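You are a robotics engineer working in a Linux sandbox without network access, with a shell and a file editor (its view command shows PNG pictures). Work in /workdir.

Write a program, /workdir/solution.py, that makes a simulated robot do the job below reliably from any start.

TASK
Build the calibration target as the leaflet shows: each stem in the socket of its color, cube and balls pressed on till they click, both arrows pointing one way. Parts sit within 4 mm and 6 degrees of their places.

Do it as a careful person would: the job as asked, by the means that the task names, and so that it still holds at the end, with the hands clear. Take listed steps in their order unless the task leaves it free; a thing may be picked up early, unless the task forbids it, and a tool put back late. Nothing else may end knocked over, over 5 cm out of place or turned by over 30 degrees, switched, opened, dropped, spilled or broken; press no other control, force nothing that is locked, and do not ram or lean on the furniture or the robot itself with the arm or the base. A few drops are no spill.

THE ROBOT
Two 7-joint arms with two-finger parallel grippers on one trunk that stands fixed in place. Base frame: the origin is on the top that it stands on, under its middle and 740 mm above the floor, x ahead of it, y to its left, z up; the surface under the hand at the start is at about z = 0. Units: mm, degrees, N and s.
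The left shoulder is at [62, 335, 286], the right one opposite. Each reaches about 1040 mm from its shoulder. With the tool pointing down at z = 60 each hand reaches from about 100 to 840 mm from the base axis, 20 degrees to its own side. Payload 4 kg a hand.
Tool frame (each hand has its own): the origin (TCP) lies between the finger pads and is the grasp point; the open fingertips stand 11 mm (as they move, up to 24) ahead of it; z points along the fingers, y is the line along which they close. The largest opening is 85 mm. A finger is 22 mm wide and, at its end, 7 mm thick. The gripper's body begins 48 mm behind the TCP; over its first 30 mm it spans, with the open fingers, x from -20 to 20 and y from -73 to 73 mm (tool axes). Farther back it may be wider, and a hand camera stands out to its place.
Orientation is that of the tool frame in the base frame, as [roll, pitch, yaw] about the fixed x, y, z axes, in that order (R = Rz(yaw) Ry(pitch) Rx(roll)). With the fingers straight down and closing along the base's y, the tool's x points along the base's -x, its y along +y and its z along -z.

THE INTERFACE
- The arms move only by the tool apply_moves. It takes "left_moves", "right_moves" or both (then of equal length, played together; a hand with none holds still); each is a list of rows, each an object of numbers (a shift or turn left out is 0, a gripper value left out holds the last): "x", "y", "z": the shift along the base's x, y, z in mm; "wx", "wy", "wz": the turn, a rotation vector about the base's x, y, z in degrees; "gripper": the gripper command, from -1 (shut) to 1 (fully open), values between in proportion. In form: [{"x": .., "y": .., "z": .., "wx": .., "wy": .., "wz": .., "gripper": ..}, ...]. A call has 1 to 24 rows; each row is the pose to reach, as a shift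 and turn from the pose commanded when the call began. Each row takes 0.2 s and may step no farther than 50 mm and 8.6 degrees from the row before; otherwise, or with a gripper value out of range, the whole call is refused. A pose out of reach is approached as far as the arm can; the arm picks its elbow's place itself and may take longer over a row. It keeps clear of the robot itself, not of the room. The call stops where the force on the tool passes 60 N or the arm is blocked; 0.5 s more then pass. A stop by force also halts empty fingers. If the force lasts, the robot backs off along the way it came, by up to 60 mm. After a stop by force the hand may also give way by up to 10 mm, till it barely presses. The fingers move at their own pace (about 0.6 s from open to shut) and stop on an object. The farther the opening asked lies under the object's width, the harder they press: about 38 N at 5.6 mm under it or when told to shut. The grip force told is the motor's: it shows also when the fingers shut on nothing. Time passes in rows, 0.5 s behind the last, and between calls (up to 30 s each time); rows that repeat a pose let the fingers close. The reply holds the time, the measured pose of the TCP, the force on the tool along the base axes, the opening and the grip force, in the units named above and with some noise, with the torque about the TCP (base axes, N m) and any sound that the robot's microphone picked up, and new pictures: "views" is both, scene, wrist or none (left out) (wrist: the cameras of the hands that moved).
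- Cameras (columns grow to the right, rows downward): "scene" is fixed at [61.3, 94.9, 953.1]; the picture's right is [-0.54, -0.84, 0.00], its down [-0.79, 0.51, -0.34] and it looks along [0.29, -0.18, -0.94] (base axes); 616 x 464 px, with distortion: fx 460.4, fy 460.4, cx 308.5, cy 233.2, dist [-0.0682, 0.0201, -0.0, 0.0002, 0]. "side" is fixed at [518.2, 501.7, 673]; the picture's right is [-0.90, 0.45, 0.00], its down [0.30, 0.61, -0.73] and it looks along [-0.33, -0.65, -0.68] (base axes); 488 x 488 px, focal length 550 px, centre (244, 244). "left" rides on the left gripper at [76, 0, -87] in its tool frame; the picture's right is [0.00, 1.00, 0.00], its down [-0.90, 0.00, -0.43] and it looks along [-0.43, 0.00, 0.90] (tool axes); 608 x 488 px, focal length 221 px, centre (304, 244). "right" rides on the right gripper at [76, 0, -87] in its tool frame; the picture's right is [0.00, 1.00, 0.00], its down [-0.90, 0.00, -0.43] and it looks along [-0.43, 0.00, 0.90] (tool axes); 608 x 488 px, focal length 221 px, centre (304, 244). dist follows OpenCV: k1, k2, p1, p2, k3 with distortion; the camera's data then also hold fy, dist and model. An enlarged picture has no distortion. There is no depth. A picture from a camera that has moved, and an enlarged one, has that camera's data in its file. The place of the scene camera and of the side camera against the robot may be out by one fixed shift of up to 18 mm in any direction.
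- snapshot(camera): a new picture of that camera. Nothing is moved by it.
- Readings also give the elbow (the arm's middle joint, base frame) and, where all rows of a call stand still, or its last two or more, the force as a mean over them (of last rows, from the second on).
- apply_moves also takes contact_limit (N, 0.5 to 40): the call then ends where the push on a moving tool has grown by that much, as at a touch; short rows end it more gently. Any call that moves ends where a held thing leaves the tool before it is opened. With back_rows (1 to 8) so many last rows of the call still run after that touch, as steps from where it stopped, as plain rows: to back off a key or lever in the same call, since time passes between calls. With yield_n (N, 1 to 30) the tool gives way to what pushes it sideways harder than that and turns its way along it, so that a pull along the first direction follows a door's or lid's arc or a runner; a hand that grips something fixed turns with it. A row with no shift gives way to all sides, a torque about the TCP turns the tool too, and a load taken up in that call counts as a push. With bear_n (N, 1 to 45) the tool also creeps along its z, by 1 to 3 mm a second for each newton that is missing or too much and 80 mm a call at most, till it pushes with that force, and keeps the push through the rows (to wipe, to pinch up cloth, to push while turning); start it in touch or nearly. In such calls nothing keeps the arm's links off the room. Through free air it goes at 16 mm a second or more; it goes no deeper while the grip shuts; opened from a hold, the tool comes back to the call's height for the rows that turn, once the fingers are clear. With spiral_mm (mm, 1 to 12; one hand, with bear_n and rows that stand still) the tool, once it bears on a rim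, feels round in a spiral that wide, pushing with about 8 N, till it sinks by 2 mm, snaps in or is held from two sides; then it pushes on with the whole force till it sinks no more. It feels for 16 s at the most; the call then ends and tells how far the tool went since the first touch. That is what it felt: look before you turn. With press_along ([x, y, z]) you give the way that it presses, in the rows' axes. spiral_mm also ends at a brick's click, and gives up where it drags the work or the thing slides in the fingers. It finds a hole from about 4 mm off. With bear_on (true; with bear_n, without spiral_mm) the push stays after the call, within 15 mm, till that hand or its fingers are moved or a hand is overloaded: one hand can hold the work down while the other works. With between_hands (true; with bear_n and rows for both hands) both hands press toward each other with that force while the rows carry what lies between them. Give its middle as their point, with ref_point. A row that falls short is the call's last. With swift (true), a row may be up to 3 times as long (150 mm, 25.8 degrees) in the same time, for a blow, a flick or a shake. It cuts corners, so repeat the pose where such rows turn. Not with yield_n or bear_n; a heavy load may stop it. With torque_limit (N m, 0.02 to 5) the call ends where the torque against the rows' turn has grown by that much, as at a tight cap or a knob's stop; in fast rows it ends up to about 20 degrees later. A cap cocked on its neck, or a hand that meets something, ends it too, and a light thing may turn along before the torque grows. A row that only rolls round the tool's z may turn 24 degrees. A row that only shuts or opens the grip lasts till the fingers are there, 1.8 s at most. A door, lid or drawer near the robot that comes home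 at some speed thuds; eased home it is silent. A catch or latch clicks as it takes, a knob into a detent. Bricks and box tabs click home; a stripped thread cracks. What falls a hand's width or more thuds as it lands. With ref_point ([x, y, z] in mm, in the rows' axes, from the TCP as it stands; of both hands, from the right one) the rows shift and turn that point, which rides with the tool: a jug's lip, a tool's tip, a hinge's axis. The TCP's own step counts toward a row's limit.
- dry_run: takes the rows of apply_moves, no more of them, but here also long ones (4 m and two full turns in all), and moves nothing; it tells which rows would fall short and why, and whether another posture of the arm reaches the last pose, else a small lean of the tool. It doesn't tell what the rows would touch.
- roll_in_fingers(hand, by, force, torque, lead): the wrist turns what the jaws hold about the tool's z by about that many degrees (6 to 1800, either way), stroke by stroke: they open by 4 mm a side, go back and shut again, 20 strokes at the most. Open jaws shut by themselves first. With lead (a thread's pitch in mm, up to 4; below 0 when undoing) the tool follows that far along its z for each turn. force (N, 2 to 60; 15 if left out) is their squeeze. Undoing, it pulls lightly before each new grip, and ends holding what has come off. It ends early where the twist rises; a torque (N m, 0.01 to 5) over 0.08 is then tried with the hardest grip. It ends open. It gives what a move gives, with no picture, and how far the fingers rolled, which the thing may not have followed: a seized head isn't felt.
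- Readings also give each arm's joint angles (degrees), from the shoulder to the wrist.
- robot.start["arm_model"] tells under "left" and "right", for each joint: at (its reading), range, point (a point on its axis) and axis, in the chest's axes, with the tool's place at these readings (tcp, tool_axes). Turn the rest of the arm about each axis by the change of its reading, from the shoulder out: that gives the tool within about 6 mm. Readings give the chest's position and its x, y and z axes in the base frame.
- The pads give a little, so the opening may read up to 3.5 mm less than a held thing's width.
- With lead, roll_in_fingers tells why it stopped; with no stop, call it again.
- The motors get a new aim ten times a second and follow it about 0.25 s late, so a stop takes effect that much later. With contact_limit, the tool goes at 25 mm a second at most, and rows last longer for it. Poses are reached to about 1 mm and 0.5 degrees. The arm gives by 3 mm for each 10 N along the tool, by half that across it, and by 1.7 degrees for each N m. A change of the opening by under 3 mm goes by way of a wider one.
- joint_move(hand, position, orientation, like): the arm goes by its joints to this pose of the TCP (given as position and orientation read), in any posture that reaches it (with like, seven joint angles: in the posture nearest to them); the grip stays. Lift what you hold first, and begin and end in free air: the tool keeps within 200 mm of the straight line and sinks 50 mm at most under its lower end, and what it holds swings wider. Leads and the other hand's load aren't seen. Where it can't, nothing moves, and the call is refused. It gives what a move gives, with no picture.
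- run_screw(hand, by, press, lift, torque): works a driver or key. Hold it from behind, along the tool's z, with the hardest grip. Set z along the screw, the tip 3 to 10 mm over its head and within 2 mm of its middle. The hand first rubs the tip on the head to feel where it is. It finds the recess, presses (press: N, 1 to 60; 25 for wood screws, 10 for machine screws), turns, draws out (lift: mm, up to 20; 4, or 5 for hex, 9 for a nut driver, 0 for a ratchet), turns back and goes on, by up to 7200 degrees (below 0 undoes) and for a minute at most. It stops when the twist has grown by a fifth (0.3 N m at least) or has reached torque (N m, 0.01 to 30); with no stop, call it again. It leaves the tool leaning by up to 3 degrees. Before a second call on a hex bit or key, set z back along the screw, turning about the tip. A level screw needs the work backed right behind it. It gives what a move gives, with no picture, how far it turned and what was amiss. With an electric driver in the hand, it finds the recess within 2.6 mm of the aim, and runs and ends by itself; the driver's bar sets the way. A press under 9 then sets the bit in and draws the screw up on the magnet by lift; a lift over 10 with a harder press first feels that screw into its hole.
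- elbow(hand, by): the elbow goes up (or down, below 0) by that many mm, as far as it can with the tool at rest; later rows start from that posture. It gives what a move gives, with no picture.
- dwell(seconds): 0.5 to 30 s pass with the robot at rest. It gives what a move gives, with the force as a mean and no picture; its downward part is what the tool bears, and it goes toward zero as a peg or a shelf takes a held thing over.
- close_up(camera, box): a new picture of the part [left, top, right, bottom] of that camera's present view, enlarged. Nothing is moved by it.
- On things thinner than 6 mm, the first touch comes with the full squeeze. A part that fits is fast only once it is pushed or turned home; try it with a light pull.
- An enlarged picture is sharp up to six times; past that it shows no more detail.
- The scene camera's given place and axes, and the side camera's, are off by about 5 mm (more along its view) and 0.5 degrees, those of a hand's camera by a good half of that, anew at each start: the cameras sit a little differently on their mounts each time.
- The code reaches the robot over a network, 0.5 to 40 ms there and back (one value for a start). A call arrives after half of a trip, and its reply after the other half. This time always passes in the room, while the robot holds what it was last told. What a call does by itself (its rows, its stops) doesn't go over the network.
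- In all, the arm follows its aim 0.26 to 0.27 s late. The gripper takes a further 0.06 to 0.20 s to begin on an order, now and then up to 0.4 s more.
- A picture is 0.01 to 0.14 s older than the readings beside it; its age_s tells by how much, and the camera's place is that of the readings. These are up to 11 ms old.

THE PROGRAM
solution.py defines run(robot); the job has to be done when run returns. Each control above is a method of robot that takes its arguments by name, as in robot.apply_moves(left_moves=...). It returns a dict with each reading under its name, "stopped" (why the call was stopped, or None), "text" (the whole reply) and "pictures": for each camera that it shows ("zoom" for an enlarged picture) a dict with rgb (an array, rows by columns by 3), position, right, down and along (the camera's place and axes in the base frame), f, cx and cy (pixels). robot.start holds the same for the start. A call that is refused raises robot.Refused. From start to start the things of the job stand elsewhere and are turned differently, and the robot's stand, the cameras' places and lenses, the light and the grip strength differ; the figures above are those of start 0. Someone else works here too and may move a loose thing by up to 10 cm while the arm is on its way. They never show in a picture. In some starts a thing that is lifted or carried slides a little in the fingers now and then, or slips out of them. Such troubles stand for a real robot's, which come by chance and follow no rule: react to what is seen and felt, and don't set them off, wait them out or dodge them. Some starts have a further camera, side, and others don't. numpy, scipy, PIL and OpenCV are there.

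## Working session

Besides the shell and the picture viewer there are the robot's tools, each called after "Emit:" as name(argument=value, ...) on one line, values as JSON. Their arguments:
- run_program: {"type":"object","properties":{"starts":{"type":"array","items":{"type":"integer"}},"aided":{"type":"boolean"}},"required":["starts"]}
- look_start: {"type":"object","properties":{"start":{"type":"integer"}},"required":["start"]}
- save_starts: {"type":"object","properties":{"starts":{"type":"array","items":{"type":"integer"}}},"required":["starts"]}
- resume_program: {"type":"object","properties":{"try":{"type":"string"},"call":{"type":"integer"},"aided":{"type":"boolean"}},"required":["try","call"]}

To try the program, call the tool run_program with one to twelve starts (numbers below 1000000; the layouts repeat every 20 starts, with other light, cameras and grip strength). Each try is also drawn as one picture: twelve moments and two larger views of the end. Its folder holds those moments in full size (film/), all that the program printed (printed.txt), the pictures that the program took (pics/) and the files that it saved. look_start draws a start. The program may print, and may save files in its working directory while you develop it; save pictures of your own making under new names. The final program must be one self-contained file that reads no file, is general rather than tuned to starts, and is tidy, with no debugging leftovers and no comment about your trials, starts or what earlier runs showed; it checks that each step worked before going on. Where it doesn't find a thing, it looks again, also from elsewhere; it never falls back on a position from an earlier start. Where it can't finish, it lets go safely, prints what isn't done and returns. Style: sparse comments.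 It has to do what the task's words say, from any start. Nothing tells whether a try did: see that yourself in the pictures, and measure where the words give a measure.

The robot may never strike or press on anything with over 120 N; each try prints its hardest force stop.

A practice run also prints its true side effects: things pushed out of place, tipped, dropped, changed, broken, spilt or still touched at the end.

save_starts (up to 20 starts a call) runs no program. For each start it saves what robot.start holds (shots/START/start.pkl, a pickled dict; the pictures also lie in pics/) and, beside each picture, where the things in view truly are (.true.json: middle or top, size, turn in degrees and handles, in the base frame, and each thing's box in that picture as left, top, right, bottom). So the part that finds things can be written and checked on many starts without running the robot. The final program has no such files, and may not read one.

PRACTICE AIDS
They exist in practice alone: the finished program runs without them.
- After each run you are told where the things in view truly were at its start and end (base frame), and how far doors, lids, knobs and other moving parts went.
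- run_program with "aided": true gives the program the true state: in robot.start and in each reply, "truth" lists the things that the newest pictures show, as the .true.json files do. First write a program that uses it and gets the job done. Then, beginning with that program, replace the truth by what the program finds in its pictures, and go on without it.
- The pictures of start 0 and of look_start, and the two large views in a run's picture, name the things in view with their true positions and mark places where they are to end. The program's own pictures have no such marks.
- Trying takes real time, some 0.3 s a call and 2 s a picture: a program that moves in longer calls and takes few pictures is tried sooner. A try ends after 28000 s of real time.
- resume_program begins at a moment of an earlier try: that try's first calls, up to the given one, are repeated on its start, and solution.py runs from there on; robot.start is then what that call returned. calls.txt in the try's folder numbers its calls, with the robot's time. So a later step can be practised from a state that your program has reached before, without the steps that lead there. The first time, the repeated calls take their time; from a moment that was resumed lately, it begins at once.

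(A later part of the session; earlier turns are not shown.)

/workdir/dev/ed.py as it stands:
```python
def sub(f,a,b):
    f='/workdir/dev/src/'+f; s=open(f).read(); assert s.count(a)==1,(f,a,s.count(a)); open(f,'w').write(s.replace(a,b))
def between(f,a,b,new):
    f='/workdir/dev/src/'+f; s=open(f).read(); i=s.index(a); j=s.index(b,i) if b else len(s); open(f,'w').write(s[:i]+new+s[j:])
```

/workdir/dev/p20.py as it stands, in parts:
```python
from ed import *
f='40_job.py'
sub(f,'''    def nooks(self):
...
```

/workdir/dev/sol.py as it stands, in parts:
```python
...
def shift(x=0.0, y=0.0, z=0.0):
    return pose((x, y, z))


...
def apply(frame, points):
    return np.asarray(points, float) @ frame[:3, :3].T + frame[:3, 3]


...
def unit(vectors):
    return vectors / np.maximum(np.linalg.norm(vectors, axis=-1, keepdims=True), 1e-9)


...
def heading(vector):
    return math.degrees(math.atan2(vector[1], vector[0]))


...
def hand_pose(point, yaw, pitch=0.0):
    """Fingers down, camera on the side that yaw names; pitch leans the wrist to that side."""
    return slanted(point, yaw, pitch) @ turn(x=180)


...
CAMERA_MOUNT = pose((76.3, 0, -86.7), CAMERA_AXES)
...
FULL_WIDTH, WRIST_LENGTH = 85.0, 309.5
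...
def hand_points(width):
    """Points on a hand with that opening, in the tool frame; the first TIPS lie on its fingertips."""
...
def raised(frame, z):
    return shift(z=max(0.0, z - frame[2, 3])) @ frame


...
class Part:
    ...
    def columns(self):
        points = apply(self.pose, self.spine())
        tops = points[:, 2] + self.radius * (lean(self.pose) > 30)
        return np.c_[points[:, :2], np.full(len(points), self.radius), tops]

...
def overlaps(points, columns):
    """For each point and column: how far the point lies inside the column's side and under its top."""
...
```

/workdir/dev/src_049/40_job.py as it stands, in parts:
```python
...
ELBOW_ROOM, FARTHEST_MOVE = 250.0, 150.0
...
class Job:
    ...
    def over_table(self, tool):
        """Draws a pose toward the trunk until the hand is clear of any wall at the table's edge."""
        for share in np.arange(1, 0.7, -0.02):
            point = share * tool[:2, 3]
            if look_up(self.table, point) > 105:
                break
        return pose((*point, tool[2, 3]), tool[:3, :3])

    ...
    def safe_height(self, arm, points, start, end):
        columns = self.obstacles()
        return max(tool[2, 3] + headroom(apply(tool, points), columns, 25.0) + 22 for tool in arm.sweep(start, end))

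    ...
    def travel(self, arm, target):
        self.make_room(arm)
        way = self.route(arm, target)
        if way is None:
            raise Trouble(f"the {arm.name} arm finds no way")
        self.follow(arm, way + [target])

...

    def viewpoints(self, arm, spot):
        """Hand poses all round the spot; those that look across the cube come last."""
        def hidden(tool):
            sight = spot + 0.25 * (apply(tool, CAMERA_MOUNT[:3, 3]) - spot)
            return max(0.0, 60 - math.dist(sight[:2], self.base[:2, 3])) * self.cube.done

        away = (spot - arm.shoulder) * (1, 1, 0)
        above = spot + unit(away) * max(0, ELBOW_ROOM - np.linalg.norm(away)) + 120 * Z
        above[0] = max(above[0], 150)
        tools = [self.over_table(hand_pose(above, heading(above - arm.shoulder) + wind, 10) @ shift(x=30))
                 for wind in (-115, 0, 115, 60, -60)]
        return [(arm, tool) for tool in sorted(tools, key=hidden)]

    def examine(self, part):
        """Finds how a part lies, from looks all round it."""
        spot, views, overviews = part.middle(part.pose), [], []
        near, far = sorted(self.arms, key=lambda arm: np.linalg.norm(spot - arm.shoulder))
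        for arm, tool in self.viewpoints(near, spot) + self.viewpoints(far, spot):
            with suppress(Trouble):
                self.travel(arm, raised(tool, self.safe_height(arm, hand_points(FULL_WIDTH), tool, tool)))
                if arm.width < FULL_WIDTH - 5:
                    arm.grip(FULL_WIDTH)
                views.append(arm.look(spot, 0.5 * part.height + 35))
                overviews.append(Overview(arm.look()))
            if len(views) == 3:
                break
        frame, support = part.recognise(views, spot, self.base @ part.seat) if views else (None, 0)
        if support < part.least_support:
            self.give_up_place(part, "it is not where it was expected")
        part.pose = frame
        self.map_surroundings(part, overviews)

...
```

View /workdir/dev/m.png

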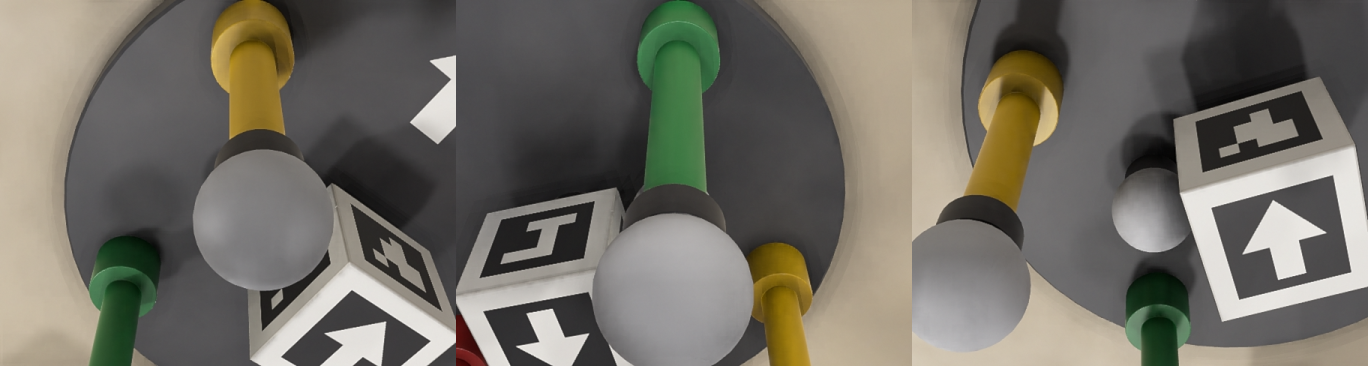

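```bash
cd /workdir/dev; cat ed.py; cat > p21.py <<'EOF'
from ed import *
between('40_job.py','    def viewpoints(self, arm, spot):','    def examine(self, part):','''    def viewpoints(self, arm, spot):
        """Hand poses all round the spot; those that look past what is already built come first."""
        def hidden(tool):
            sight = np.linspace(spot + 12 * Z, apply(tool, CAMERA_MOUNT[:3, 3]), 30)
            return np.maximum(np.minimum(*overlaps(sight, built + (0, 0, 10, 0))), 0).sum()

        built = np.vstack([np.zeros((0, 4))] + [part.columns() for part in self.parts if part.done])
        away = (spot - arm.shoulder) * (1, 1, 0)
        above = spot + unit(away) * max(0, ELBOW_ROOM - np.linalg.norm(away)) + 120 * Z
        above[0] = max(above[0], 150)
        tools = [self.over_table(hand_pose(above, heading(above - arm.shoulder) + wind, 10) @ shift(x=30))
                 for wind in (-115, 0, 115, 60, -60, 30, -30, 88, -88)]
        tools = [raised(tool, self.safe_height(arm, hand_points(FULL_WIDTH), tool, tool)) for tool in tools]
        return [(arm, tool) for tool in sorted(tools, key=hidden)[:5]]

''')
sub('40_job.py','''                self.travel(arm, raised(tool, self.safe_height(arm, hand_points(FULL_WIDTH), tool, tool)))
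''','''                self.travel(arm, tool)
''')
EOF
cat build.sh mkresume.py nodrop.py.txt; grep -n "" ../runs/050_start263/calls.txt | sed -n 640,670p | cut -c1-150
```

```text
def sub(f,a,b):
    f='/workdir/dev/src/'+f; s=open(f).read(); assert s.count(a)==1,(f,a,s.count(a)); open(f,'w').write(s.replace(a,b))
def between(f,a,b,new):
    f='/workdir/dev/src/'+f; s=open(f).read(); i=s.index(a); j=s.index(b,i) if b else len(s); open(f,'w').write(s[:i]+new+s[j:])
#!/bin/bash
# build.sh [files...]  -> solution.py ; no args = program + debug + recorder ; "drop" = also drops parts ; "final" = program alone
cd /workdir
if [ "$1" = final ]; then cat dev/src/[0-5]*.py > solution.py
elif [ "$1" = drop ]; then cat dev/src/[0-5]*.py dev/src/80_debug.py dev/src/85_drop.py.txt dev/src/90_record.py > solution.py
elif [ $# = 0 ]; then cat dev/src/[0-5]*.py dev/src/80_debug.py dev/src/90_record.py > solution.py
else cat dev/src/[0-5]*.py "$@" dev/src/90_record.py > solution.py; fi
cat dev/src/[0-5]*.py > dev/sol.py
python3 -m py_compile solution.py
"""mkresume.py DIR CALL : solution.py = current program + debug, set up to go on from that call of that try"""
import sys,os,pickle,types,io,contextlib,zlib,base64,subprocess,numpy as np,cv2
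from replay import *
name,call=sys.argv[1],int(sys.argv[2]); cache=f'/tmp/res_{name}_{call}.txt'
if not os.path.exists(cache):
    d,recs=records('/workdir/runs/'+name); os.makedirs('/tmp/h_'+name,exist_ok=True); os.chdir('/tmp/h_'+name)
    text=open(d+'/solution.py').read().split('import pickle as _pk')[0]
    m=types.ModuleType('m'); exec(compile(text,'solution','exec'),m.__dict__)
    R=Fake(recs[:call+1],1e9); job=m.Job(R)
    with contextlib.redirect_stdout(io.StringIO()):
        try: job.run()
        except End: pass
    print('time',R.time,[(p.name,p.done,bool(p.arm)) for p in job.parts])
    st=dict(job={k:getattr(job,k) for k in ('base','scene_frame','clutter','body','mistaken','survey_due','fallen')},
            maps={k:getattr(job,k).astype(np.float16) for k in ('table','once_bare')},
            arms=[{k:getattr(a,k) for k in ('mount','balance','park','aim')} for a in job.arms],
            parts=[dict({k:getattr(p,k) for k in ('pose','home','held','gripped','done','doubtful')},arm=p.arm and p.arm.name) for p in job.parts],
            model=recs[0][2]['arm_model'])
    open(cache,'w').write(base64.b64encode(zlib.compress(pickle.dumps(st))).decode())
subprocess.run(['/workdir/dev/build.sh']+sys.argv[3:])
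open('/workdir/solution.py','a').write('''
import zlib as _zl, base64 as _b6
_ST = _pk.loads(_zl.decompress(_b6.b64decode(%r)))
def _run(robot):
    start = dict(robot.dwell(seconds=0.5)); start['arm_model'] = _ST['model']
    start['pictures'] = {c: robot.snapshot(camera=c)['pictures'][c] for c in ('scene', 'left', 'right')}
    robot.start = start; job = Job(robot); job.__dict__.update(_ST['job'])
    job.__dict__.update({k: v.astype(np.float32) for k, v in _ST['maps'].items()})
    for a, s in zip(job.arms, _ST['arms']): a.__dict__.update(s)
    for p, s in zip(job.parts, _ST['parts']): p.__dict__.update(s); p.arm = next((a for a in job.arms if a.name == s['arm']), None)
    job.prepare = lambda: True
    job.run()
''' % open(cache).read())

# ---- dev only: drop one part over the disc
_DROP = {'name': 'none', 'done': True}
_bring = Job.bring
def _bring2(job, part):
    tool = _bring(job, part); arm = part.arm
    if _DROP['name'] is None:
        rng = _DROP['rng'] = np.random.default_rng(int(abs(arm.pose[0, 3]) * 10 + abs(arm.pose[1, 3]) * 1000))
        _DROP['name'] = rng.choice(['ball on the red stem', 'ball on the yellow stem', 'ball on the blue stem'])
    if part.name == _DROP['name'] and not _DROP['done']:
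        _DROP['done'] = True; rng = _DROP['rng']
        for _ in range(12):
            at = apply(job.base @ turn(z=rng.integers(4) * 90 + rng.uniform(-35, 35)), (rng.uniform(29, 42), 0, 0))
            target = shift(*(at - (arm.pose @ part.held)[:3, 3])[:2]) @ arm.aim
            pts = job.extent(arm); target = shift(z=headroom(apply(target, pts), job.obstacles(), 5.0) + 5) @ target
            if job.route(arm, target): break
        job.travel(arm, target)
        arm.grip(arm.width + 8); arm.grip(0)
        _log('DROP', part.name, _p(arm.pose), arm.width)
        raise Trouble('(dropped on purpose)')
    return tool
Job.bring = _bring2
def print(*a):
    _bi.print('[%.0f]' % _NOW[0], *a, file=_LOG, flush=True)
    if str(a[0]).startswith(('Not done', 'The target')): _bi.print(*a)
_wrap(Job, 'rake', lambda r, j, p: _log('raked', *[(a.name, _p(inverse(j.base) @ a.pose)) for a in j.arms if not a.parked]))
_pl = Arm.play
def _pl2(arm, poses, width=None, **o):
    r = _pl(arm, poses, width, **o)
    if 'bear_n' in o: _log('bear', _p(arm.pose), arm.width, arm.force)
    return r
Arm.play = _pl2
_wrap(Job, 'examine', lambda r, j, p: _log('on base', apply(inverse(j.base), p.middle(p.pose))))
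640:640 797.4 s apply_moves
641:641 797.4 s snapshot
642:642 797.5 s dry_run
643:643 800.7 s apply_moves
644:644 800.7 s snapshot
645:645 800.8 s dry_run
646:646 804.0 s apply_moves
647:647 804.0 s dry_run
648:648 807.1 s apply_moves
649:649 807.2 s snapshot
650:650 808.6 s dry_run
651:651 811.8 s apply_moves
652:652 811.8 s dry_run
653:653 815.4 s apply_moves
654:654 816.9 s apply_moves
655:655 818.2 s apply_moves
656:656 818.2 s close_up
657:657 818.3 s snapshot
658:658 818.4 s dry_run
659:659 822.1 s apply_moves
660:660 825.6 s apply_moves
661:661 826.8 s apply_moves
662:662 826.8 s close_up
663:663 826.8 s snapshot
664:664 826.9 s dry_run
665:665 829.2 s apply_moves
666:666 830.4 s apply_moves
667:667 830.4 s close_up
668:668 830.4 s snapshot
669:669 834.6 s apply_moves
670:670 836.0 s apply_moves
```

```bash
cd /workdir/dev; python3 p21.py; ./build.sh final; python3 lint.py; awk '$2>690 && $2<712' ../runs/050_start263/calls.txt
```

```text
attrs never read set()
triple blanks 0 trailing ws 0
1903 lines 21 comment lines
562 690.9 s apply_moves
563 692.1 s apply_moves
564 693.6 s apply_moves
565 694.5 s apply_moves
566 695.9 s apply_moves
567 695.9 s dry_run
568 697.5 s apply_moves
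569 700.6 s apply_moves
570 700.6 s snapshot
571 700.7 s dry_run
572 703.5 s apply_moves
573 703.5 s snapshot
574 703.5 s dry_run
575 706.3 s apply_moves
576 706.3 s dry_run
577 709.1 s apply_moves
578 709.8 s apply_moves
579 709.8 s snapshot
580 711.4 s dry_run
```

```bash
cd /workdir/dev; time timeout 570 python3 mkresume.py 050_start263 569 dev/src/80_debug.py dev/nodrop.py.txt
```

```text
time 700.6 [('cube', True, False), ('blue stem', True, False), ('green stem', True, False), ('yellow stem', True, False), ('red stem', True, False), ('ball on the red stem', True, False), ('ball on the yellow stem', True, False), ('ball on the green stem', True, False), ('ball on the blue stem', False, False)]
real	1m14.776s
user	1m14.791s
sys	0m0.743s
```

Emit:
resume_program(try="050_start263", call=569, aided=true)

```text
start 263: the program ran to its end; ended at 1174 s after 358 calls; force stops 0; side effects: none; picture: runs/051_start263/film.png
truly, at the start (base frame, mm): target base middle [202.0, 10.0, 23.0], turned 102.0 degrees; green stem middle [200.0, 360.0, 58.0], turned -103.0 degrees; red stem middle [189.0, 311.0, 38.0], turned -103.0 degrees; blue stem middle [177.0, 263.0, 68.0], turned -103.0 degrees; yellow stem middle [165.0, 214.0, 48.0], turned -103.0 degrees; marker ball middle [136.0, -224.0, 16.0], turned 71.0 degrees; marker ball middle [357.0, -235.0, 16.0], turned -32.0 degrees; marker ball middle [348.0, -34.0, 16.0], turned -33.0 degrees; marker ball middle [359.0, -291.0, 16.0], turned -77.0 degrees; code cube middle [199.0, -237.0, 20.0], turned -141.0 degrees; leaflet middle [511.0, -6.0, 133.0], turned -91.0 degrees; notebook middle [505.0, -420.0, 7.0], turned -96.0 degrees; pen pot middle [505.0, 400.0, 49.0], turned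 -90.0 degrees; stem holder middle [183.0, 287.0, 11.0], turned -103.0 degrees
truly, at the end (base frame, mm): target base middle [202.0, 10.0, 23.0], turned 102.0 degrees; green stem middle [141.0, 44.0, 68.0], turned -106.0 degrees; red stem middle [252.0, -37.0, 48.0], turned -150.0 degrees; blue stem middle [165.0, -49.0, 78.0], turned -107.0 degrees; yellow stem middle [222.0, 75.0, 58.0], turned -99.0 degrees; marker ball middle [141.0, 44.0, 128.0], turned 53.0 degrees; marker ball middle [222.0, 75.0, 108.0], turned -24.0 degrees; marker ball middle [252.0, -37.0, 88.0], turned -35.0 degrees; marker ball middle [165.0, -49.0, 148.0], turned 159.0 degrees; code cube middle [202.0, 10.0, 54.0], turned 102.0 degrees; pen pot middle [505.0, 400.0, 49.0], turned -90.0 degrees; notebook middle [505.0, -420.0, 7.0], turned -96.0 degrees; stem holder middle [183.0, 287.0, 11.0], turned -103.0 degrees
The target is built.
```

```bash
cd /workdir/dev; cp -r src src_051; ./build.sh final; python3 lint.py; cp ../solution.py final_052.py; md5sum ../solution.py; grep -nE "open\(|pickle|truth|_log|import " ../solution.py; cat t40.py; echo ------; cat t41.py
```

```text
attrs never read set()
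triple blanks 0 trailing ws 0
1903 lines 21 comment lines
9a7c33696414038a9f65736133073ceb  ../solution.py
5:import math
6:import re
7:from collections import Counter
8:from contextlib import suppress
9:from functools import lru_cache, partial
10:from heapq import heappop, heappush
11:from itertools import cycle, islice, product
12:from operator import itemgetter
14:import cv2
15:import numpy as np
16:from scipy.spatial.transform import Rotation
import numpy as np, math
# end states as told by run 041: base x,y,yaw ; green, red, blue, yellow stems ; cube x,y,z,yaw
R={300:((332,-90,33),(341,-21,68),(307,-154,48),(264,-78,78),(400,-85,58),(332,-90,54,33)),
301:((326,16,1),(371,69,68),(270,-24,48),(275,64,78),(386,-17,58),(326,16,54,1)),
302:((230,87,149),(164,66,68),(299,92,48),(248,21,78),(197,148,58),(230,87,54,149)),
303:((202,10,102),(141,44,68),(252,-37,48),(165,-49,78),(223,75,58),(202,10,54,102)),
304:((223,-65,-82),(281,-103,68),(176,-15,48),(264,-9,78),(198,-129,58),(223,-65,54,-82)),
305:((330,-57,72),(295,2,68),(350,-123,48),(269,-90,78),(381,-11,58),(330,-57,54,71)),
306:((281,-50,91),(229,-5,68),(322,-105,48),(234,-100,78),(314,10,58),(281,-50,54,91)),
307:((358,10,-167),(325,-51,68),(403,62,48),(418,-25,78),(292,29,58),(358,10,54,-167)),
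308:((181,57,162),(121,22,68),(246,78,48),(214,-4,78),(134,108,58),(181,57,54,162)),
309:((328,-32,-113),(358,-94,68),(313,35,48),(392,-5,78),(273,-73,58),(328,-32,54,-113)),
310:((209,-95,69),(176,-34,68),(226,-161,48),(146,-125,78),(262,-51,58),(209,-95,54,69)),
311:((348,57,-89),(401,12,68),(308,113,48),(396,108,78),(315,-3,58),(348,57,54,-89))}
S={"green":(-52,46),"red":(40,-56),"blue":(-48,-50),"yellow":(34,60)}
for k,(b,*st,c) in R.items():
    a=math.radians(b[2]-90); M=np.array([[math.cos(a),-math.sin(a)],[math.sin(a),math.cos(a)]])
    print(k,'stems off',[round(float(np.linalg.norm(np.array(s[:2])-b[:2]-M@S[n])),1) for n,s in zip(S,st)],'cube',c[0]-b[0],c[1]-b[1],c[2],c[3]-b[2])
------
import glob,json,sys,numpy as np
from PIL import Image,ImageDraw
sys.path.insert(0,'/workdir/dev')
from sol import View
B={300:(332,-90),301:(326,16),302:(230,87),303:(202,10),304:(223,-65),305:(330,-57),306:(281,-50),307:(358,10),308:(181,57),309:(328,-32),310:(209,-95),311:(348,57)}
W=Image.new('RGB',(4*330,3*330))
for i,(k,b) in enumerate(B.items()):
    d=f'/workdir/runs/041_start{k}'
    im=Image.open(sorted(glob.glob(d+'/film/*.png'))[-1]).convert('RGB')
    j=json.load(open(d+'/pics/000_scene.json'))
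    if i==0: print(j.keys(),im.size)
    j=dict(j); j['rgb']=np.array(im)
    v=View(j); p=v.project(np.array([*b,50.]))*im.size[0]/Image.open(d+'/pics/000_scene.png').size[0]; r=125*v.scale(np.array([*b,50.]))*im.size[0]/Image.open(d+'/pics/000_scene.png').size[0]
    c=im.crop((p[0]-r,p[1]-r,p[0]+r,p[1]+r)).resize((330,330),Image.LANCZOS); ImageDraw.Draw(c).text((4,4),str(k),fill=(255,0,0))
    W.paste(c,(i%4*330,i//4*330))
W.save('/workdir/dev/ends.png')
```

Emit:
run_program(starts=[324,325,326,327,328,329,330,331,332,333,334,335])

```text
start 324: the program ran to its end; ended at 368 s after 334 calls; force stops 0; side effects: none; picture: runs/052_start324/film.png
truly, at the start (base frame, mm): target base middle [223.0, -65.0, 23.0], turned -82.0 degrees; green stem middle [181.0, 240.0, 58.0], turned -60.0 degrees; red stem middle [206.0, 197.0, 38.0], turned -60.0 degrees; blue stem middle [231.0, 154.0, 68.0], turned -60.0 degrees; yellow stem middle [256.0, 110.0, 48.0], turned -60.0 degrees; marker ball middle [14.0, -127.0, 16.0], turned -32.0 degrees; marker ball middle [82.0, 7.0, 16.0], turned 57.0 degrees; marker ball middle [328.0, -281.0, 16.0], turned -91.0 degrees; marker ball middle [273.0, -202.0, 16.0], turned 44.0 degrees; code cube middle [194.0, -276.0, 20.0], turned 100.0 degrees; pen pot middle [455.0, 350.0, 49.0], turned -90.0 degrees; leaflet middle [450.0, -6.0, 133.0], turned -89.0 degrees; stem holder middle [219.0, 175.0, 11.0], turned -60.0 degrees; notebook middle [455.0, -470.0, 7.0], turned -96.0 degrees
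truly, at the end (base frame, mm): target base middle [223.0, -65.0, 23.0], turned -82.0 degrees; green stem middle [281.0, -103.0, 68.0], turned -67.0 degrees; red stem middle [176.0, -15.0, 48.0], turned -52.0 degrees; blue stem middle [264.0, -9.0, 78.0], turned -52.0 degrees; yellow stem middle [198.0, -129.0, 58.0], turned -67.0 degrees; marker ball middle [281.0, -103.0, 128.0], turned -38.0 degrees; marker ball middle [264.0, -9.0, 148.0], turned 21.0 degrees; marker ball middle [198.0, -129.0, 108.0], turned -98.0 degrees; marker ball middle [176.0, -15.0, 88.0], turned 38.0 degrees; code cube middle [223.0, -65.0, 54.0], turned -82.0 degrees; pen pot middle [455.0, 350.0, 49.0], turned -90.0 degrees; notebook middle [455.0, -470.0, 7.0], turned -96.0 degrees
cube: in place
blue stem: in place
green stem: in place
yellow stem: in place
red stem: in place
ball on the red stem: in place
ball on the yellow stem: in place
ball on the green stem: in place
ball on the blue stem: in place
The target is built.

start 325: the program ran to its end; ended at 330 s after 309 calls; force stops 0; side effects: none; picture: runs/052_start325/film.png
truly, at the start (base frame, mm): target base middle [330.0, -57.0, 23.0], turned 72.0 degrees; green stem middle [212.0, 267.0, 58.0], turned -51.0 degrees; red stem middle [243.0, 228.0, 38.0], turned -51.0 degrees; blue stem middle [274.0, 189.0, 68.0], turned -51.0 degrees; yellow stem middle [305.0, 150.0, 48.0], turned -51.0 degrees; marker ball middle [313.0, -247.0, 16.0], turned -135.0 degrees; marker ball middle [440.0, -292.0, 16.0], turned -52.0 degrees; marker ball middle [362.0, -242.0, 16.0], turned -7.0 degrees; marker ball middle [398.0, -425.0, 16.0], turned 79.0 degrees; code cube middle [306.0, -445.0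, 20.0], turned 74.0 degrees; leaflet middle [616.0, -81.0, 133.0], turned -93.0 degrees; stem holder middle [258.0, 209.0, 11.0], turned -51.0 degrees; pen pot middle [605.0, 350.0, 49.0], turned -90.0 degrees; notebook middle [605.0, -470.0, 7.0], turned -96.0 degrees
truly, at the end (base frame, mm): target base middle [330.0, -57.0, 23.0], turned 72.0 degrees; green stem middle [295.0, 2.0, 68.0], turned -55.0 degrees; red stem middle [350.0, -123.0, 48.0], turned -54.0 degrees; blue stem middle [269.0, -90.0, 78.0], turned -55.0 degrees; yellow stem middle [381.0, -11.0, 58.0], turned -55.0 degrees; marker ball middle [295.0, 2.0, 128.0], turned -138.0 degrees; marker ball middle [350.0, -123.0, 88.0], turned -56.0 degrees; marker ball middle [269.0, -90.0, 148.0], turned -10.0 degrees; marker ball middle [381.0, -11.0, 108.0], turned 75.0 degrees; code cube middle [330.0, -57.0, 54.0], turned 72.0 degrees; pen pot middle [605.0, 350.0, 49.0], turned -90.0 degrees; notebook middle [605.0, -470.0, 7.0], turned -96.0 degrees; stem holder middle [258.0, 208.0, 11.0], turned -51.0 degrees
cube: in place
blue stem: in place
green stem: in place
yellow stem: in place
red stem: in place
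ball on the red stem: in place
ball on the yellow stem: in place
ball on the green stem: in place
ball on the blue stem: in place
The target is built.

start 326: the program ran to its end; ended at 566 s after 494 calls; force stops 0; side effects: none; picture: runs/052_start326/film.png
truly, at the start (base frame, mm): target base middle [281.0, -50.0, 23.0], turned 91.0 degrees; green stem middle [238.0, 260.0, 58.0], turned -112.0 degrees; red stem middle [219.0, 213.0, 38.0], turned -112.0 degrees; blue stem middle [200.0, 167.0, 68.0], turned -112.0 degrees; yellow stem middle [181.0, 121.0, 48.0], turned -112.0 degrees; marker ball middle [139.0, -58.0, 16.0], turned 69.0 degrees; marker ball middle [68.0, -180.0, 16.0], turned -163.0 degrees; marker ball middle [319.0, -294.0, 16.0], turned 82.0 degrees; marker ball middle [486.0, -284.0, 16.0], turned 127.0 degrees; code cube middle [390.0, -222.0, 20.0], turned -164.0 degrees; leaflet middle [560.0, 66.0, 133.0], turned -92.0 degrees; notebook middle [555.0, -420.0, 7.0], turned -96.0 degrees; pen pot middle [555.0, 400.0, 49.0], turned -90.0 degrees; stem holder middle [209.0, 190.0, 11.0], turned -112.0 degrees
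truly, at the end (base frame, mm): target base middle [281.0, -50.0, 23.0], turned 91.0 degrees; green stem middle [229.0, -4.0, 68.0], turned -112.0 degrees; red stem middle [322.0, -105.0, 48.0], turned -97.0 degrees; blue stem middle [234.0, -100.0, 78.0], turned -112.0 degrees; yellow stem middle [314.0, 11.0, 58.0], turned -114.0 degrees; marker ball middle [314.0, 11.0, 108.0], turned 68.0 degrees; marker ball middle [229.0, -4.0, 128.0], turned -176.0 degrees; marker ball middle [322.0, -105.0, 88.0], turned 73.0 degrees; marker ball middle [234.0, -100.0, 148.0], turned -51.0 degrees; code cube middle [281.0, -50.0, 54.0], turned 91.0 degrees; pen pot middle [555.0, 400.0, 49.0], turned -90.0 degrees; notebook middle [555.0, -420.0, 7.0], turned -96.0 degrees
cube: in place
blue stem: in place
green stem: in place
yellow stem: in place
red stem: in place
ball on the red stem: in place
ball on the yellow stem: the right arm was stopped: stopped in row 8 (right hand): the held thing left the tool; the commanded pose is now the measured one
ball on the yellow stem: the fingers closed to 0 mm
ball on the yellow stem: it is not where it was
ball on the yellow stem: in place
ball on the green stem: in place
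ball on the blue stem: it is not seen standing where it was expected
ball on the blue stem: the right arm was stopped: stopped in row 20 (right hand): the held thing left the tool; the commanded pose is now the measured one
ball on the blue stem: it is not seen standing where it was expected
ball on the blue stem: in place
The target is built.

start 327: the program ran to its end; ended at 372 s after 340 calls; force stops 0; side effects: none; picture: runs/052_start327/film.png
truly, at the start (base frame, mm): target base middle [358.0, 10.0, 23.0], turned -167.0 degrees; green stem middle [263.0, 334.0, 58.0], turned -100.0 degrees; red stem middle [255.0, 285.0, 38.0], turned -100.0 degrees; blue stem middle [247.0, 236.0, 68.0], turned -100.0 degrees; yellow stem middle [238.0, 186.0, 48.0], turned -100.0 degrees; marker ball middle [266.0, -133.0, 16.0], turned -12.0 degrees; marker ball middle [216.0, -248.0, 16.0], turned 106.0 degrees; marker ball middle [385.0, -135.0, 16.0], turned 123.0 degrees; marker ball middle [326.0, -251.0, 16.0], turned -100.0 degrees; code cube middle [448.0, -229.0, 20.0], turned -58.0 degrees; leaflet middle [612.0, -13.0, 133.0], turned -88.0 degrees; stem holder middle [251.0, 260.0, 11.0], turned -100.0 degrees; notebook middle [605.0, -420.0, 7.0], turned -96.0 degrees; pen pot middle [605.0, 400.0, 49.0], turned -90.0 degrees
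truly, at the end (base frame, mm): target base middle [358.0, 10.0, 23.0], turned -167.0 degrees; green stem middle [325.0, -51.0, 68.0], turned -101.0 degrees; red stem middle [403.0, 62.0, 48.0], turned -101.0 degrees; blue stem middle [418.0, -25.0, 78.0], turned -86.0 degrees; yellow stem middle [292.0, 29.0, 58.0], turned -101.0 degrees; marker ball middle [292.0, 29.0, 108.0], turned -15.0 degrees; marker ball middle [403.0, 62.0, 88.0], turned 104.0 degrees; marker ball middle [418.0, -25.0, 148.0], turned 122.0 degrees; marker ball middle [325.0, -51.0, 128.0], turned -101.0 degrees; code cube middle [358.0, 10.0, 54.0], turned -166.0 degrees; pen pot middle [605.0, 400.0, 49.0], turned -90.0 degrees; notebook middle [605.0, -420.0, 7.0], turned -96.0 degrees; stem holder middle [251.0, 260.0, 11.0], turned -100.0 degrees
cube: in place
blue stem: in place
green stem: in place
yellow stem: in place
red stem: in place
ball on the red stem: in place
ball on the yellow stem: in place
ball on the green stem: in place
ball on the blue stem: in place
The target is built.

start 328: the program ran to its end; ended at 460 s after 387 calls; force stops 0; side effects: none; picture: runs/052_start328/film.png
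truly, at the start (base frame, mm): target base middle [181.0, 57.0, 23.0], turned 162.0 degrees; green stem middle [268.0, 395.0, 58.0], turned -104.0 degrees; red stem middle [256.0, 346.0, 38.0], turned -104.0 degrees; blue stem middle [243.0, 298.0, 68.0], turned -104.0 degrees; yellow stem middle [231.0, 249.0, 48.0], turned -104.0 degrees; marker ball middle [424.0, -204.0, 16.0], turned -155.0 degrees; marker ball middle [221.0, -130.0, 16.0], turned -173.0 degrees; marker ball middle [172.0, -248.0, 16.0], turned 9.0 degrees; marker ball middle [323.0, -153.0, 16.0], turned -119.0 degrees; code cube middle [46.0, -187.0, 20.0], turned 58.0 degrees; leaflet middle [473.0, 62.0, 133.0], turned -89.0 degrees; pen pot middle [505.0, 450.0, 49.0], turned -90.0 degrees; stem holder middle [250.0, 322.0, 11.0], turned -104.0 degrees
truly, at the end (base frame, mm): target base middle [181.0, 57.0, 23.0], turned 162.0 degrees; green stem middle [121.0, 22.0, 68.0], turned -91.0 degrees; red stem middle [246.0, 78.0, 48.0], turned -137.0 degrees; blue stem middle [214.0, -4.0, 78.0], turned -107.0 degrees; yellow stem middle [134.0, 108.0, 58.0], turned -107.0 degrees; marker ball middle [214.0, -4.0, 148.0], turned -156.0 degrees; marker ball middle [134.0, 108.0, 108.0], turned -162.0 degrees; marker ball middle [121.0, 22.0, 128.0], turned -23.0 degrees; marker ball middle [246.0, 78.0, 88.0], turned -108.0 degrees; code cube middle [181.0, 57.0, 54.0], turned 162.0 degrees; pen pot middle [505.0, 450.0, 49.0], turned -90.0 degrees; notebook middle [505.0, -370.0, 7.0], turned -96.0 degrees; stem holder middle [249.0, 323.0, 11.0], turned -104.0 degrees; leaflet middle [473.0, 62.0, 133.0], turned -89.0 degrees
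cube: it is not where it was
cube: in place
blue stem: in place
green stem: in place
yellow stem: in place
red stem: in place
ball on the red stem: in place
ball on the yellow stem: in place
ball on the green stem: in place
ball on the blue stem: in place
The target is built.

start 329: the program ran to its end; ended at 336 s after 316 calls; force stops 0; side effects: none; picture: runs/052_start329/film.png
truly, at the start (base frame, mm): target base middle [328.0, -32.0, 23.0], turned -113.0 degrees; green stem middle [359.0, 339.0, 58.0], turned -90.0 degrees; red stem middle [359.0, 289.0, 38.0], turned -90.0 degrees; blue stem middle [359.0, 239.0, 68.0], turned -90.0 degrees; yellow stem middle [358.0, 189.0, 48.0], turned -90.0 degrees; marker ball middle [144.0, -230.0, 16.0], turned -162.0 degrees; marker ball middle [392.0, -209.0, 16.0], turned -95.0 degrees; marker ball middle [299.0, -272.0, 16.0], turned 108.0 degrees; marker ball middle [108.0, -144.0, 16.0], turned -74.0 degrees; code cube middle [278.0, -206.0, 20.0], turned -1.0 degrees; leaflet middle [567.0, 14.0, 133.0], turned -92.0 degrees; stem holder middle [359.0, 264.0, 11.0], turned -90.0 degrees; pen pot middle [555.0, 400.0, 49.0], turned -90.0 degrees; notebook middle [555.0, -420.0, 7.0], turned -96.0 degrees
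truly, at the end (base frame, mm): target base middle [328.0, -32.0, 23.0], turned -113.0 degrees; green stem middle [358.0, -95.0, 68.0], turned -84.0 degrees; red stem middle [313.0, 36.0, 48.0], turned -84.0 degrees; blue stem middle [392.0, -5.0, 78.0], turned -84.0 degrees; yellow stem middle [274.0, -73.0, 58.0], turned -83.0 degrees; marker ball middle [313.0, 36.0, 88.0], turned -170.0 degrees; marker ball middle [358.0, -95.0, 128.0], turned -89.0 degrees; marker ball middle [274.0, -73.0, 108.0], turned 115.0 degrees; marker ball middle [392.0, -5.0, 148.0], turned -67.0 degrees; code cube middle [328.0, -32.0, 54.0], turned -113.0 degrees; pen pot middle [555.0, 400.0, 49.0], turned -90.0 degrees; stem holder middle [359.0, 264.0, 11.0], turned -90.0 degrees; notebook middle [555.0, -420.0, 7.0], turned -96.0 degrees
cube: in place
blue stem: in place
green stem: in place
yellow stem: in place
red stem: in place
ball on the red stem: in place
ball on the yellow stem: in place
ball on the green stem: in place
ball on the blue stem: in place
The target is built.

start 330: the program ran to its end; ended at 442 s after 387 calls; force stops 0; side effects: none; picture: runs/052_start330/film.png
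truly, at the start (base frame, mm): target base middle [209.0, -95.0, 23.0], turned 69.0 degrees; green stem middle [400.0, 239.0, 58.0], turned -68.0 degrees; red stem middle [419.0, 193.0, 38.0], turned -68.0 degrees; blue stem middle [437.0, 146.0, 68.0], turned -68.0 degrees; yellow stem middle [456.0, 100.0, 48.0], turned -68.0 degrees; marker ball middle [366.0, -91.0, 16.0], turned -76.0 degrees; marker ball middle [295.0, -293.0, 16.0], turned -180.0 degrees; marker ball middle [410.0, -205.0, 16.0], turned 155.0 degrees; marker ball middle [462.0, -445.0, 16.0], turned -3.0 degrees; code cube middle [361.0, -335.0, 20.0], turned -54.0 degrees; stem holder middle [428.0, 169.0, 11.0], turned -68.0 degrees; leaflet middle [622.0, -97.0, 133.0], turned -91.0 degrees; notebook middle [605.0, -520.0, 7.0], turned -96.0 degrees; pen pot middle [605.0, 300.0, 49.0], turned -90.0 degrees
truly, at the end (base frame, mm): target base middle [209.0, -95.0, 23.0], turned 69.0 degrees; green stem middle [176.0, -33.0, 68.0], turned -74.0 degrees; red stem middle [226.0, -161.0, 48.0], turned -70.0 degrees; blue stem middle [146.0, -125.0, 78.0], turned -74.0 degrees; yellow stem middle [261.0, -51.0, 58.0], turned -73.0 degrees; marker ball middle [226.0, -161.0, 88.0], turned -81.0 degrees; marker ball middle [176.0, -33.0, 128.0], turned -177.0 degrees; marker ball middle [261.0, -51.0, 108.0], turned 149.0 degrees; marker ball middle [146.0, -125.0, 148.0], turned 67.0 degrees; code cube middle [209.0, -95.0, 54.0], turned 69.0 degrees; pen pot middle [605.0, 300.0, 49.0], turned -90.0 degrees; stem holder middle [427.0, 170.0, 11.0], turned -68.0 degrees; notebook middle [605.0, -520.0, 7.0], turned -96.0 degrees
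cube: in place
blue stem: in place
green stem: in place
yellow stem: in place
red stem: in place
ball on the red stem: in place
ball on the yellow stem: its seat is out of reach
ball on the yellow stem: in place
ball on the green stem: in place
ball on the blue stem: in place
The target is built.

start 331: the program ran to its end; ended at 400 s after 373 calls; force stops 0; side effects: none; picture: runs/052_start331/film.png
truly, at the start (base frame, mm): target base middle [348.0, 57.0, 23.0], turned -89.0 degrees; green stem middle [316.0, 395.0, 58.0], turned -96.0 degrees; red stem middle [311.0, 346.0, 38.0], turned -96.0 degrees; blue stem middle [305.0, 296.0, 68.0], turned -96.0 degrees; yellow stem middle [300.0, 246.0, 48.0], turned -96.0 degrees; marker ball middle [295.0, -98.0, 16.0], turned -151.0 degrees; marker ball middle [184.0, -186.0, 16.0], turned 110.0 degrees; marker ball middle [408.0, -106.0, 16.0], turned -9.0 degrees; marker ball middle [256.0, -327.0, 16.0], turned -47.0 degrees; code cube middle [84.0, -118.0, 20.0], turned -36.0 degrees; leaflet middle [552.0, 88.0, 133.0], turned -91.0 degrees; stem holder middle [308.0, 321.0, 11.0], turned -96.0 degrees; pen pot middle [555.0, 450.0, 49.0], turned -90.0 degrees; notebook middle [555.0, -370.0, 7.0], turned -96.0 degrees
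truly, at the end (base frame, mm): target base middle [348.0, 57.0, 23.0], turned -89.0 degrees; green stem middle [401.0, 12.0, 68.0], turned 157.0 degrees; red stem middle [308.0, 113.0, 48.0], turned -95.0 degrees; blue stem middle [396.0, 108.0, 78.0], turned -94.0 degrees; yellow stem middle [315.0, -3.0, 58.0], turned -96.0 degrees; marker ball middle [308.0, 113.0, 88.0], turned -169.0 degrees; marker ball middle [401.0, 12.0, 128.0], turned 95.0 degrees; marker ball middle [315.0, -3.0, 108.0], turned 6.0 degrees; marker ball middle [396.0, 108.0, 148.0], turned 43.0 degrees; code cube middle [348.0, 57.0, 54.0], turned -89.0 degrees; pen pot middle [555.0, 450.0, 49.0], turned -90.0 degrees; stem holder middle [308.0, 321.0, 11.0], turned -96.0 degrees; notebook middle [555.0, -370.0, 7.0], turned -96.0 degrees; leaflet middle [552.0, 88.0, 133.0], turned -91.0 degrees
cube: in place
blue stem: in place
green stem: in place
yellow stem: in place
red stem: in place
ball on the red stem: in place
ball on the yellow stem: in place
ball on the green stem: in place
ball on the blue stem: in place
The target is built.

start 332: the program ran to its end; ended at 398 s after 379 calls; force stops 0; side effects: none; picture: runs/052_start332/film.png
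truly, at the start (base frame, mm): target base middle [341.0, -48.0, 23.0], turned -89.0 degrees; green stem middle [321.0, 295.0, 58.0], turned -77.0 degrees; red stem middle [332.0, 247.0, 38.0], turned -77.0 degrees; blue stem middle [343.0, 198.0, 68.0], turned -77.0 degrees; yellow stem middle [355.0, 149.0, 48.0], turned -77.0 degrees; marker ball middle [265.0, -297.0, 16.0], turned -176.0 degrees; marker ball middle [323.0, -376.0, 16.0], turned -49.0 degrees; marker ball middle [456.0, -254.0, 16.0], turned -91.0 degrees; marker ball middle [184.0, -267.0, 16.0], turned -151.0 degrees; code cube middle [421.0, -182.0, 20.0], turned -77.0 degrees; stem holder middle [338.0, 222.0, 11.0], turned -77.0 degrees; leaflet middle [619.0, -50.0, 133.0], turned -90.0 degrees; pen pot middle [605.0, 350.0, 49.0], turned -90.0 degrees; notebook middle [605.0, -470.0, 7.0], turned -96.0 degrees
truly, at the end (base frame, mm): target base middle [341.0, -48.0, 23.0], turned -89.0 degrees; green stem middle [394.0, -92.0, 68.0], turned -76.0 degrees; red stem middle [300.0, 7.0, 48.0], turned -75.0 degrees; blue stem middle [388.0, 3.0, 78.0], turned -76.0 degrees; yellow stem middle [309.0, -108.0, 58.0], turned -75.0 degrees; marker ball middle [309.0, -108.0, 108.0], turned -175.0 degrees; marker ball middle [394.0, -92.0, 128.0], turned -48.0 degrees; marker ball middle [388.0, 3.0, 148.0], turned -91.0 degrees; marker ball middle [300.0, 7.0, 88.0], turned -149.0 degrees; code cube middle [341.0, -48.0, 54.0], turned -89.0 degrees; pen pot middle [605.0, 350.0, 49.0], turned -90.0 degrees; stem holder middle [336.0, 222.0, 11.0], turned -77.0 degrees; notebook middle [605.0, -470.0, 7.0], turned -96.0 degrees
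cube: in place
blue stem: in place
green stem: in place
yellow stem: in place
red stem: in place
ball on the red stem: in place
ball on the yellow stem: in place
ball on the green stem: the fingers closed to 0 mm
ball on the green stem: it is not seen standing where it was expected
ball on the green stem: it is not where it was expected
ball on the green stem: in place
ball on the blue stem: in place
The target is built.

start 333: the program ran to its end; ended at 395 s after 338 calls; force stops 0; side effects: none; picture: runs/052_start333/film.png
truly, at the start (base frame, mm): target base middle [227.0, -79.0, 23.0], turned -100.0 degrees; green stem middle [232.0, 229.0, 58.0], turned -101.0 degrees; red stem middle [222.0, 180.0, 38.0], turned -101.0 degrees; blue stem middle [212.0, 131.0, 68.0], turned -101.0 degrees; yellow stem middle [203.0, 82.0, 48.0], turned -101.0 degrees; marker ball middle [206.0, -248.0, 16.0], turned -59.0 degrees; marker ball middle [352.0, -501.0, 16.0], turned -31.0 degrees; marker ball middle [360.0, -389.0, 16.0], turned -11.0 degrees; marker ball middle [311.0, -267.0, 16.0], turned 29.0 degrees; code cube middle [175.0, -372.0, 20.0], turned 47.0 degrees; leaflet middle [510.0, -118.0, 133.0], turned -90.0 degrees; notebook middle [505.0, -520.0, 7.0], turned -96.0 degrees; stem holder middle [217.0, 156.0, 11.0], turned -101.0 degrees; pen pot middle [505.0, 300.0, 49.0], turned -90.0 degrees
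truly, at the end (base frame, mm): target base middle [227.0, -80.0, 23.0], turned -100.0 degrees; green stem middle [270.0, -133.0, 68.0], turned -96.0 degrees; red stem middle [197.0, -17.0, 48.0], turned -96.0 degrees; blue stem middle [282.0, -38.0, 78.0], turned -85.0 degrees; yellow stem middle [184.0, -133.0, 58.0], turned -96.0 degrees; marker ball middle [270.0, -133.0, 128.0], turned -53.0 degrees; marker ball middle [282.0, -38.0, 148.0], turned -26.0 degrees; marker ball middle [197.0, -17.0, 88.0], turned -5.0 degrees; marker ball middle [184.0, -133.0, 108.0], turned 35.0 degrees; code cube middle [227.0, -80.0, 54.0], turned -100.0 degrees; pen pot middle [505.0, 300.0, 49.0], turned -90.0 degrees; leaflet middle [510.0, -118.0, 133.0], turned -90.0 degrees; notebook middle [505.0, -520.0, 7.0], turned -96.0 degrees
cube: in place
blue stem: in place
green stem: in place
yellow stem: in place
red stem: in place
ball on the red stem: in place
ball on the yellow stem: in place
ball on the green stem: in place
ball on the blue stem: in place
The target is built.

start 334: the program ran to its end; ended at 419 s after 353 calls; force stops 0; side effects: none; picture: runs/052_start334/film.png
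truly, at the start (base frame, mm): target base middle [370.0, -146.0, 23.0], turned -90.0 degrees; green stem middle [301.0, 241.0, 58.0], turned -101.0 degrees; red stem middle [291.0, 192.0, 38.0], turned -101.0 degrees; blue stem middle [282.0, 143.0, 68.0], turned -101.0 degrees; yellow stem middle [272.0, 94.0, 48.0], turned -101.0 degrees; marker ball middle [190.0, -154.0, 16.0], turned -113.0 degrees; marker ball middle [400.0, -341.0, 16.0], turned 26.0 degrees; marker ball middle [389.0, 63.0, 16.0], turned 104.0 degrees; marker ball middle [231.0, -279.0, 16.0], turned -109.0 degrees; code cube middle [377.0, -282.0, 20.0], turned -71.0 degrees; leaflet middle [580.0, -47.0, 133.0], turned -89.0 degrees; notebook middle [605.0, -520.0, 7.0], turned -96.0 degrees; pen pot middle [605.0, 300.0, 49.0], turned -90.0 degrees; stem holder middle [287.0, 167.0, 11.0], turned -101.0 degrees
truly, at the end (base frame, mm): target base middle [370.0, -146.0, 23.0], turned -90.0 degrees; green stem middle [422.0, -192.0, 68.0], turned 49.0 degrees; red stem middle [330.0, -90.0, 48.0], turned -147.0 degrees; blue stem middle [418.0, -97.0, 78.0], turned 4.0 degrees; yellow stem middle [336.0, -206.0, 58.0], turned -101.0 degrees; marker ball middle [418.0, -97.0, 148.0], turned -157.0 degrees; marker ball middle [422.0, -192.0, 128.0], turned -64.0 degrees; marker ball middle [330.0, -90.0, 88.0], turned 103.0 degrees; marker ball middle [336.0, -206.0, 108.0], turned -154.0 degrees; code cube middle [370.0, -146.0, 54.0], turned -89.0 degrees; pen pot middle [605.0, 300.0, 49.0], turned -90.0 degrees; notebook middle [605.0, -520.0, 7.0], turned -96.0 degrees; stem holder middle [286.0, 168.0, 11.0], turned -101.0 degrees
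cube: in place
blue stem: in place
green stem: in place
yellow stem: in place
red stem: in place
ball on the red stem: in place
ball on the yellow stem: it is not where it was
ball on the yellow stem: in place
ball on the green stem: in place
ball on the blue stem: in place
The target is built.

start 335: the program ran to its end; ended at 346 s after 305 calls; force stops 0; side effects: none; picture: runs/052_start335/film.png
truly, at the start (base frame, mm): target base middle [329.0, 75.0, 23.0], turned 87.0 degrees; green stem middle [377.0, 435.0, 58.0], turned -130.0 degrees; red stem middle [345.0, 397.0, 38.0], turned -130.0 degrees; blue stem middle [313.0, 358.0, 68.0], turned -130.0 degrees; yellow stem middle [281.0, 320.0, 48.0], turned -130.0 degrees; marker ball middle [403.0, -112.0, 16.0], turned -24.0 degrees; marker ball middle [276.0, -161.0, 16.0], turned -44.0 degrees; marker ball middle [185.0, 173.0, 16.0], turned 53.0 degrees; marker ball middle [269.0, -70.0, 16.0], turned -22.0 degrees; code cube middle [143.0, 38.0, 20.0], turned 115.0 degrees; leaflet middle [556.0, 44.0, 133.0], turned -87.0 degrees; pen pot middle [555.0, 500.0, 49.0], turned -90.0 degrees; stem holder middle [329.0, 377.0, 11.0], turned -130.0 degrees; notebook middle [555.0, -320.0, 7.0], turned -96.0 degrees
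truly, at the end (base frame, mm): target base middle [329.0, 75.0, 23.0], turned 87.0 degrees; green stem middle [279.0, 124.0, 68.0], turned -132.0 degrees; red stem middle [366.0, 17.0, 48.0], turned -132.0 degrees; blue stem middle [278.0, 27.0, 78.0], turned -133.0 degrees; yellow stem middle [366.0, 133.0, 58.0], turned -147.0 degrees; marker ball middle [279.0, 124.0, 128.0], turned -26.0 degrees; marker ball middle [366.0, 133.0, 108.0], turned -47.0 degrees; marker ball middle [278.0, 27.0, 148.0], turned 51.0 degrees; marker ball middle [366.0, 17.0, 88.0], turned -24.0 degrees; code cube middle [329.0, 75.0, 54.0], turned 87.0 degrees; stem holder middle [329.0, 377.0, 11.0], turned -130.0 degrees; pen pot middle [555.0, 500.0, 49.0], turned -90.0 degrees; notebook middle [555.0, -320.0, 7.0], turned -96.0 degrees; parts bin middle [555.0, -620.0, 63.0], turned -88.0 degrees
cube: in place
blue stem: in place
green stem: in place
yellow stem: in place
red stem: in place
ball on the red stem: in place
ball on the yellow stem: in place
ball on the green stem: in place
ball on the blue stem: in place
The target is built.
```

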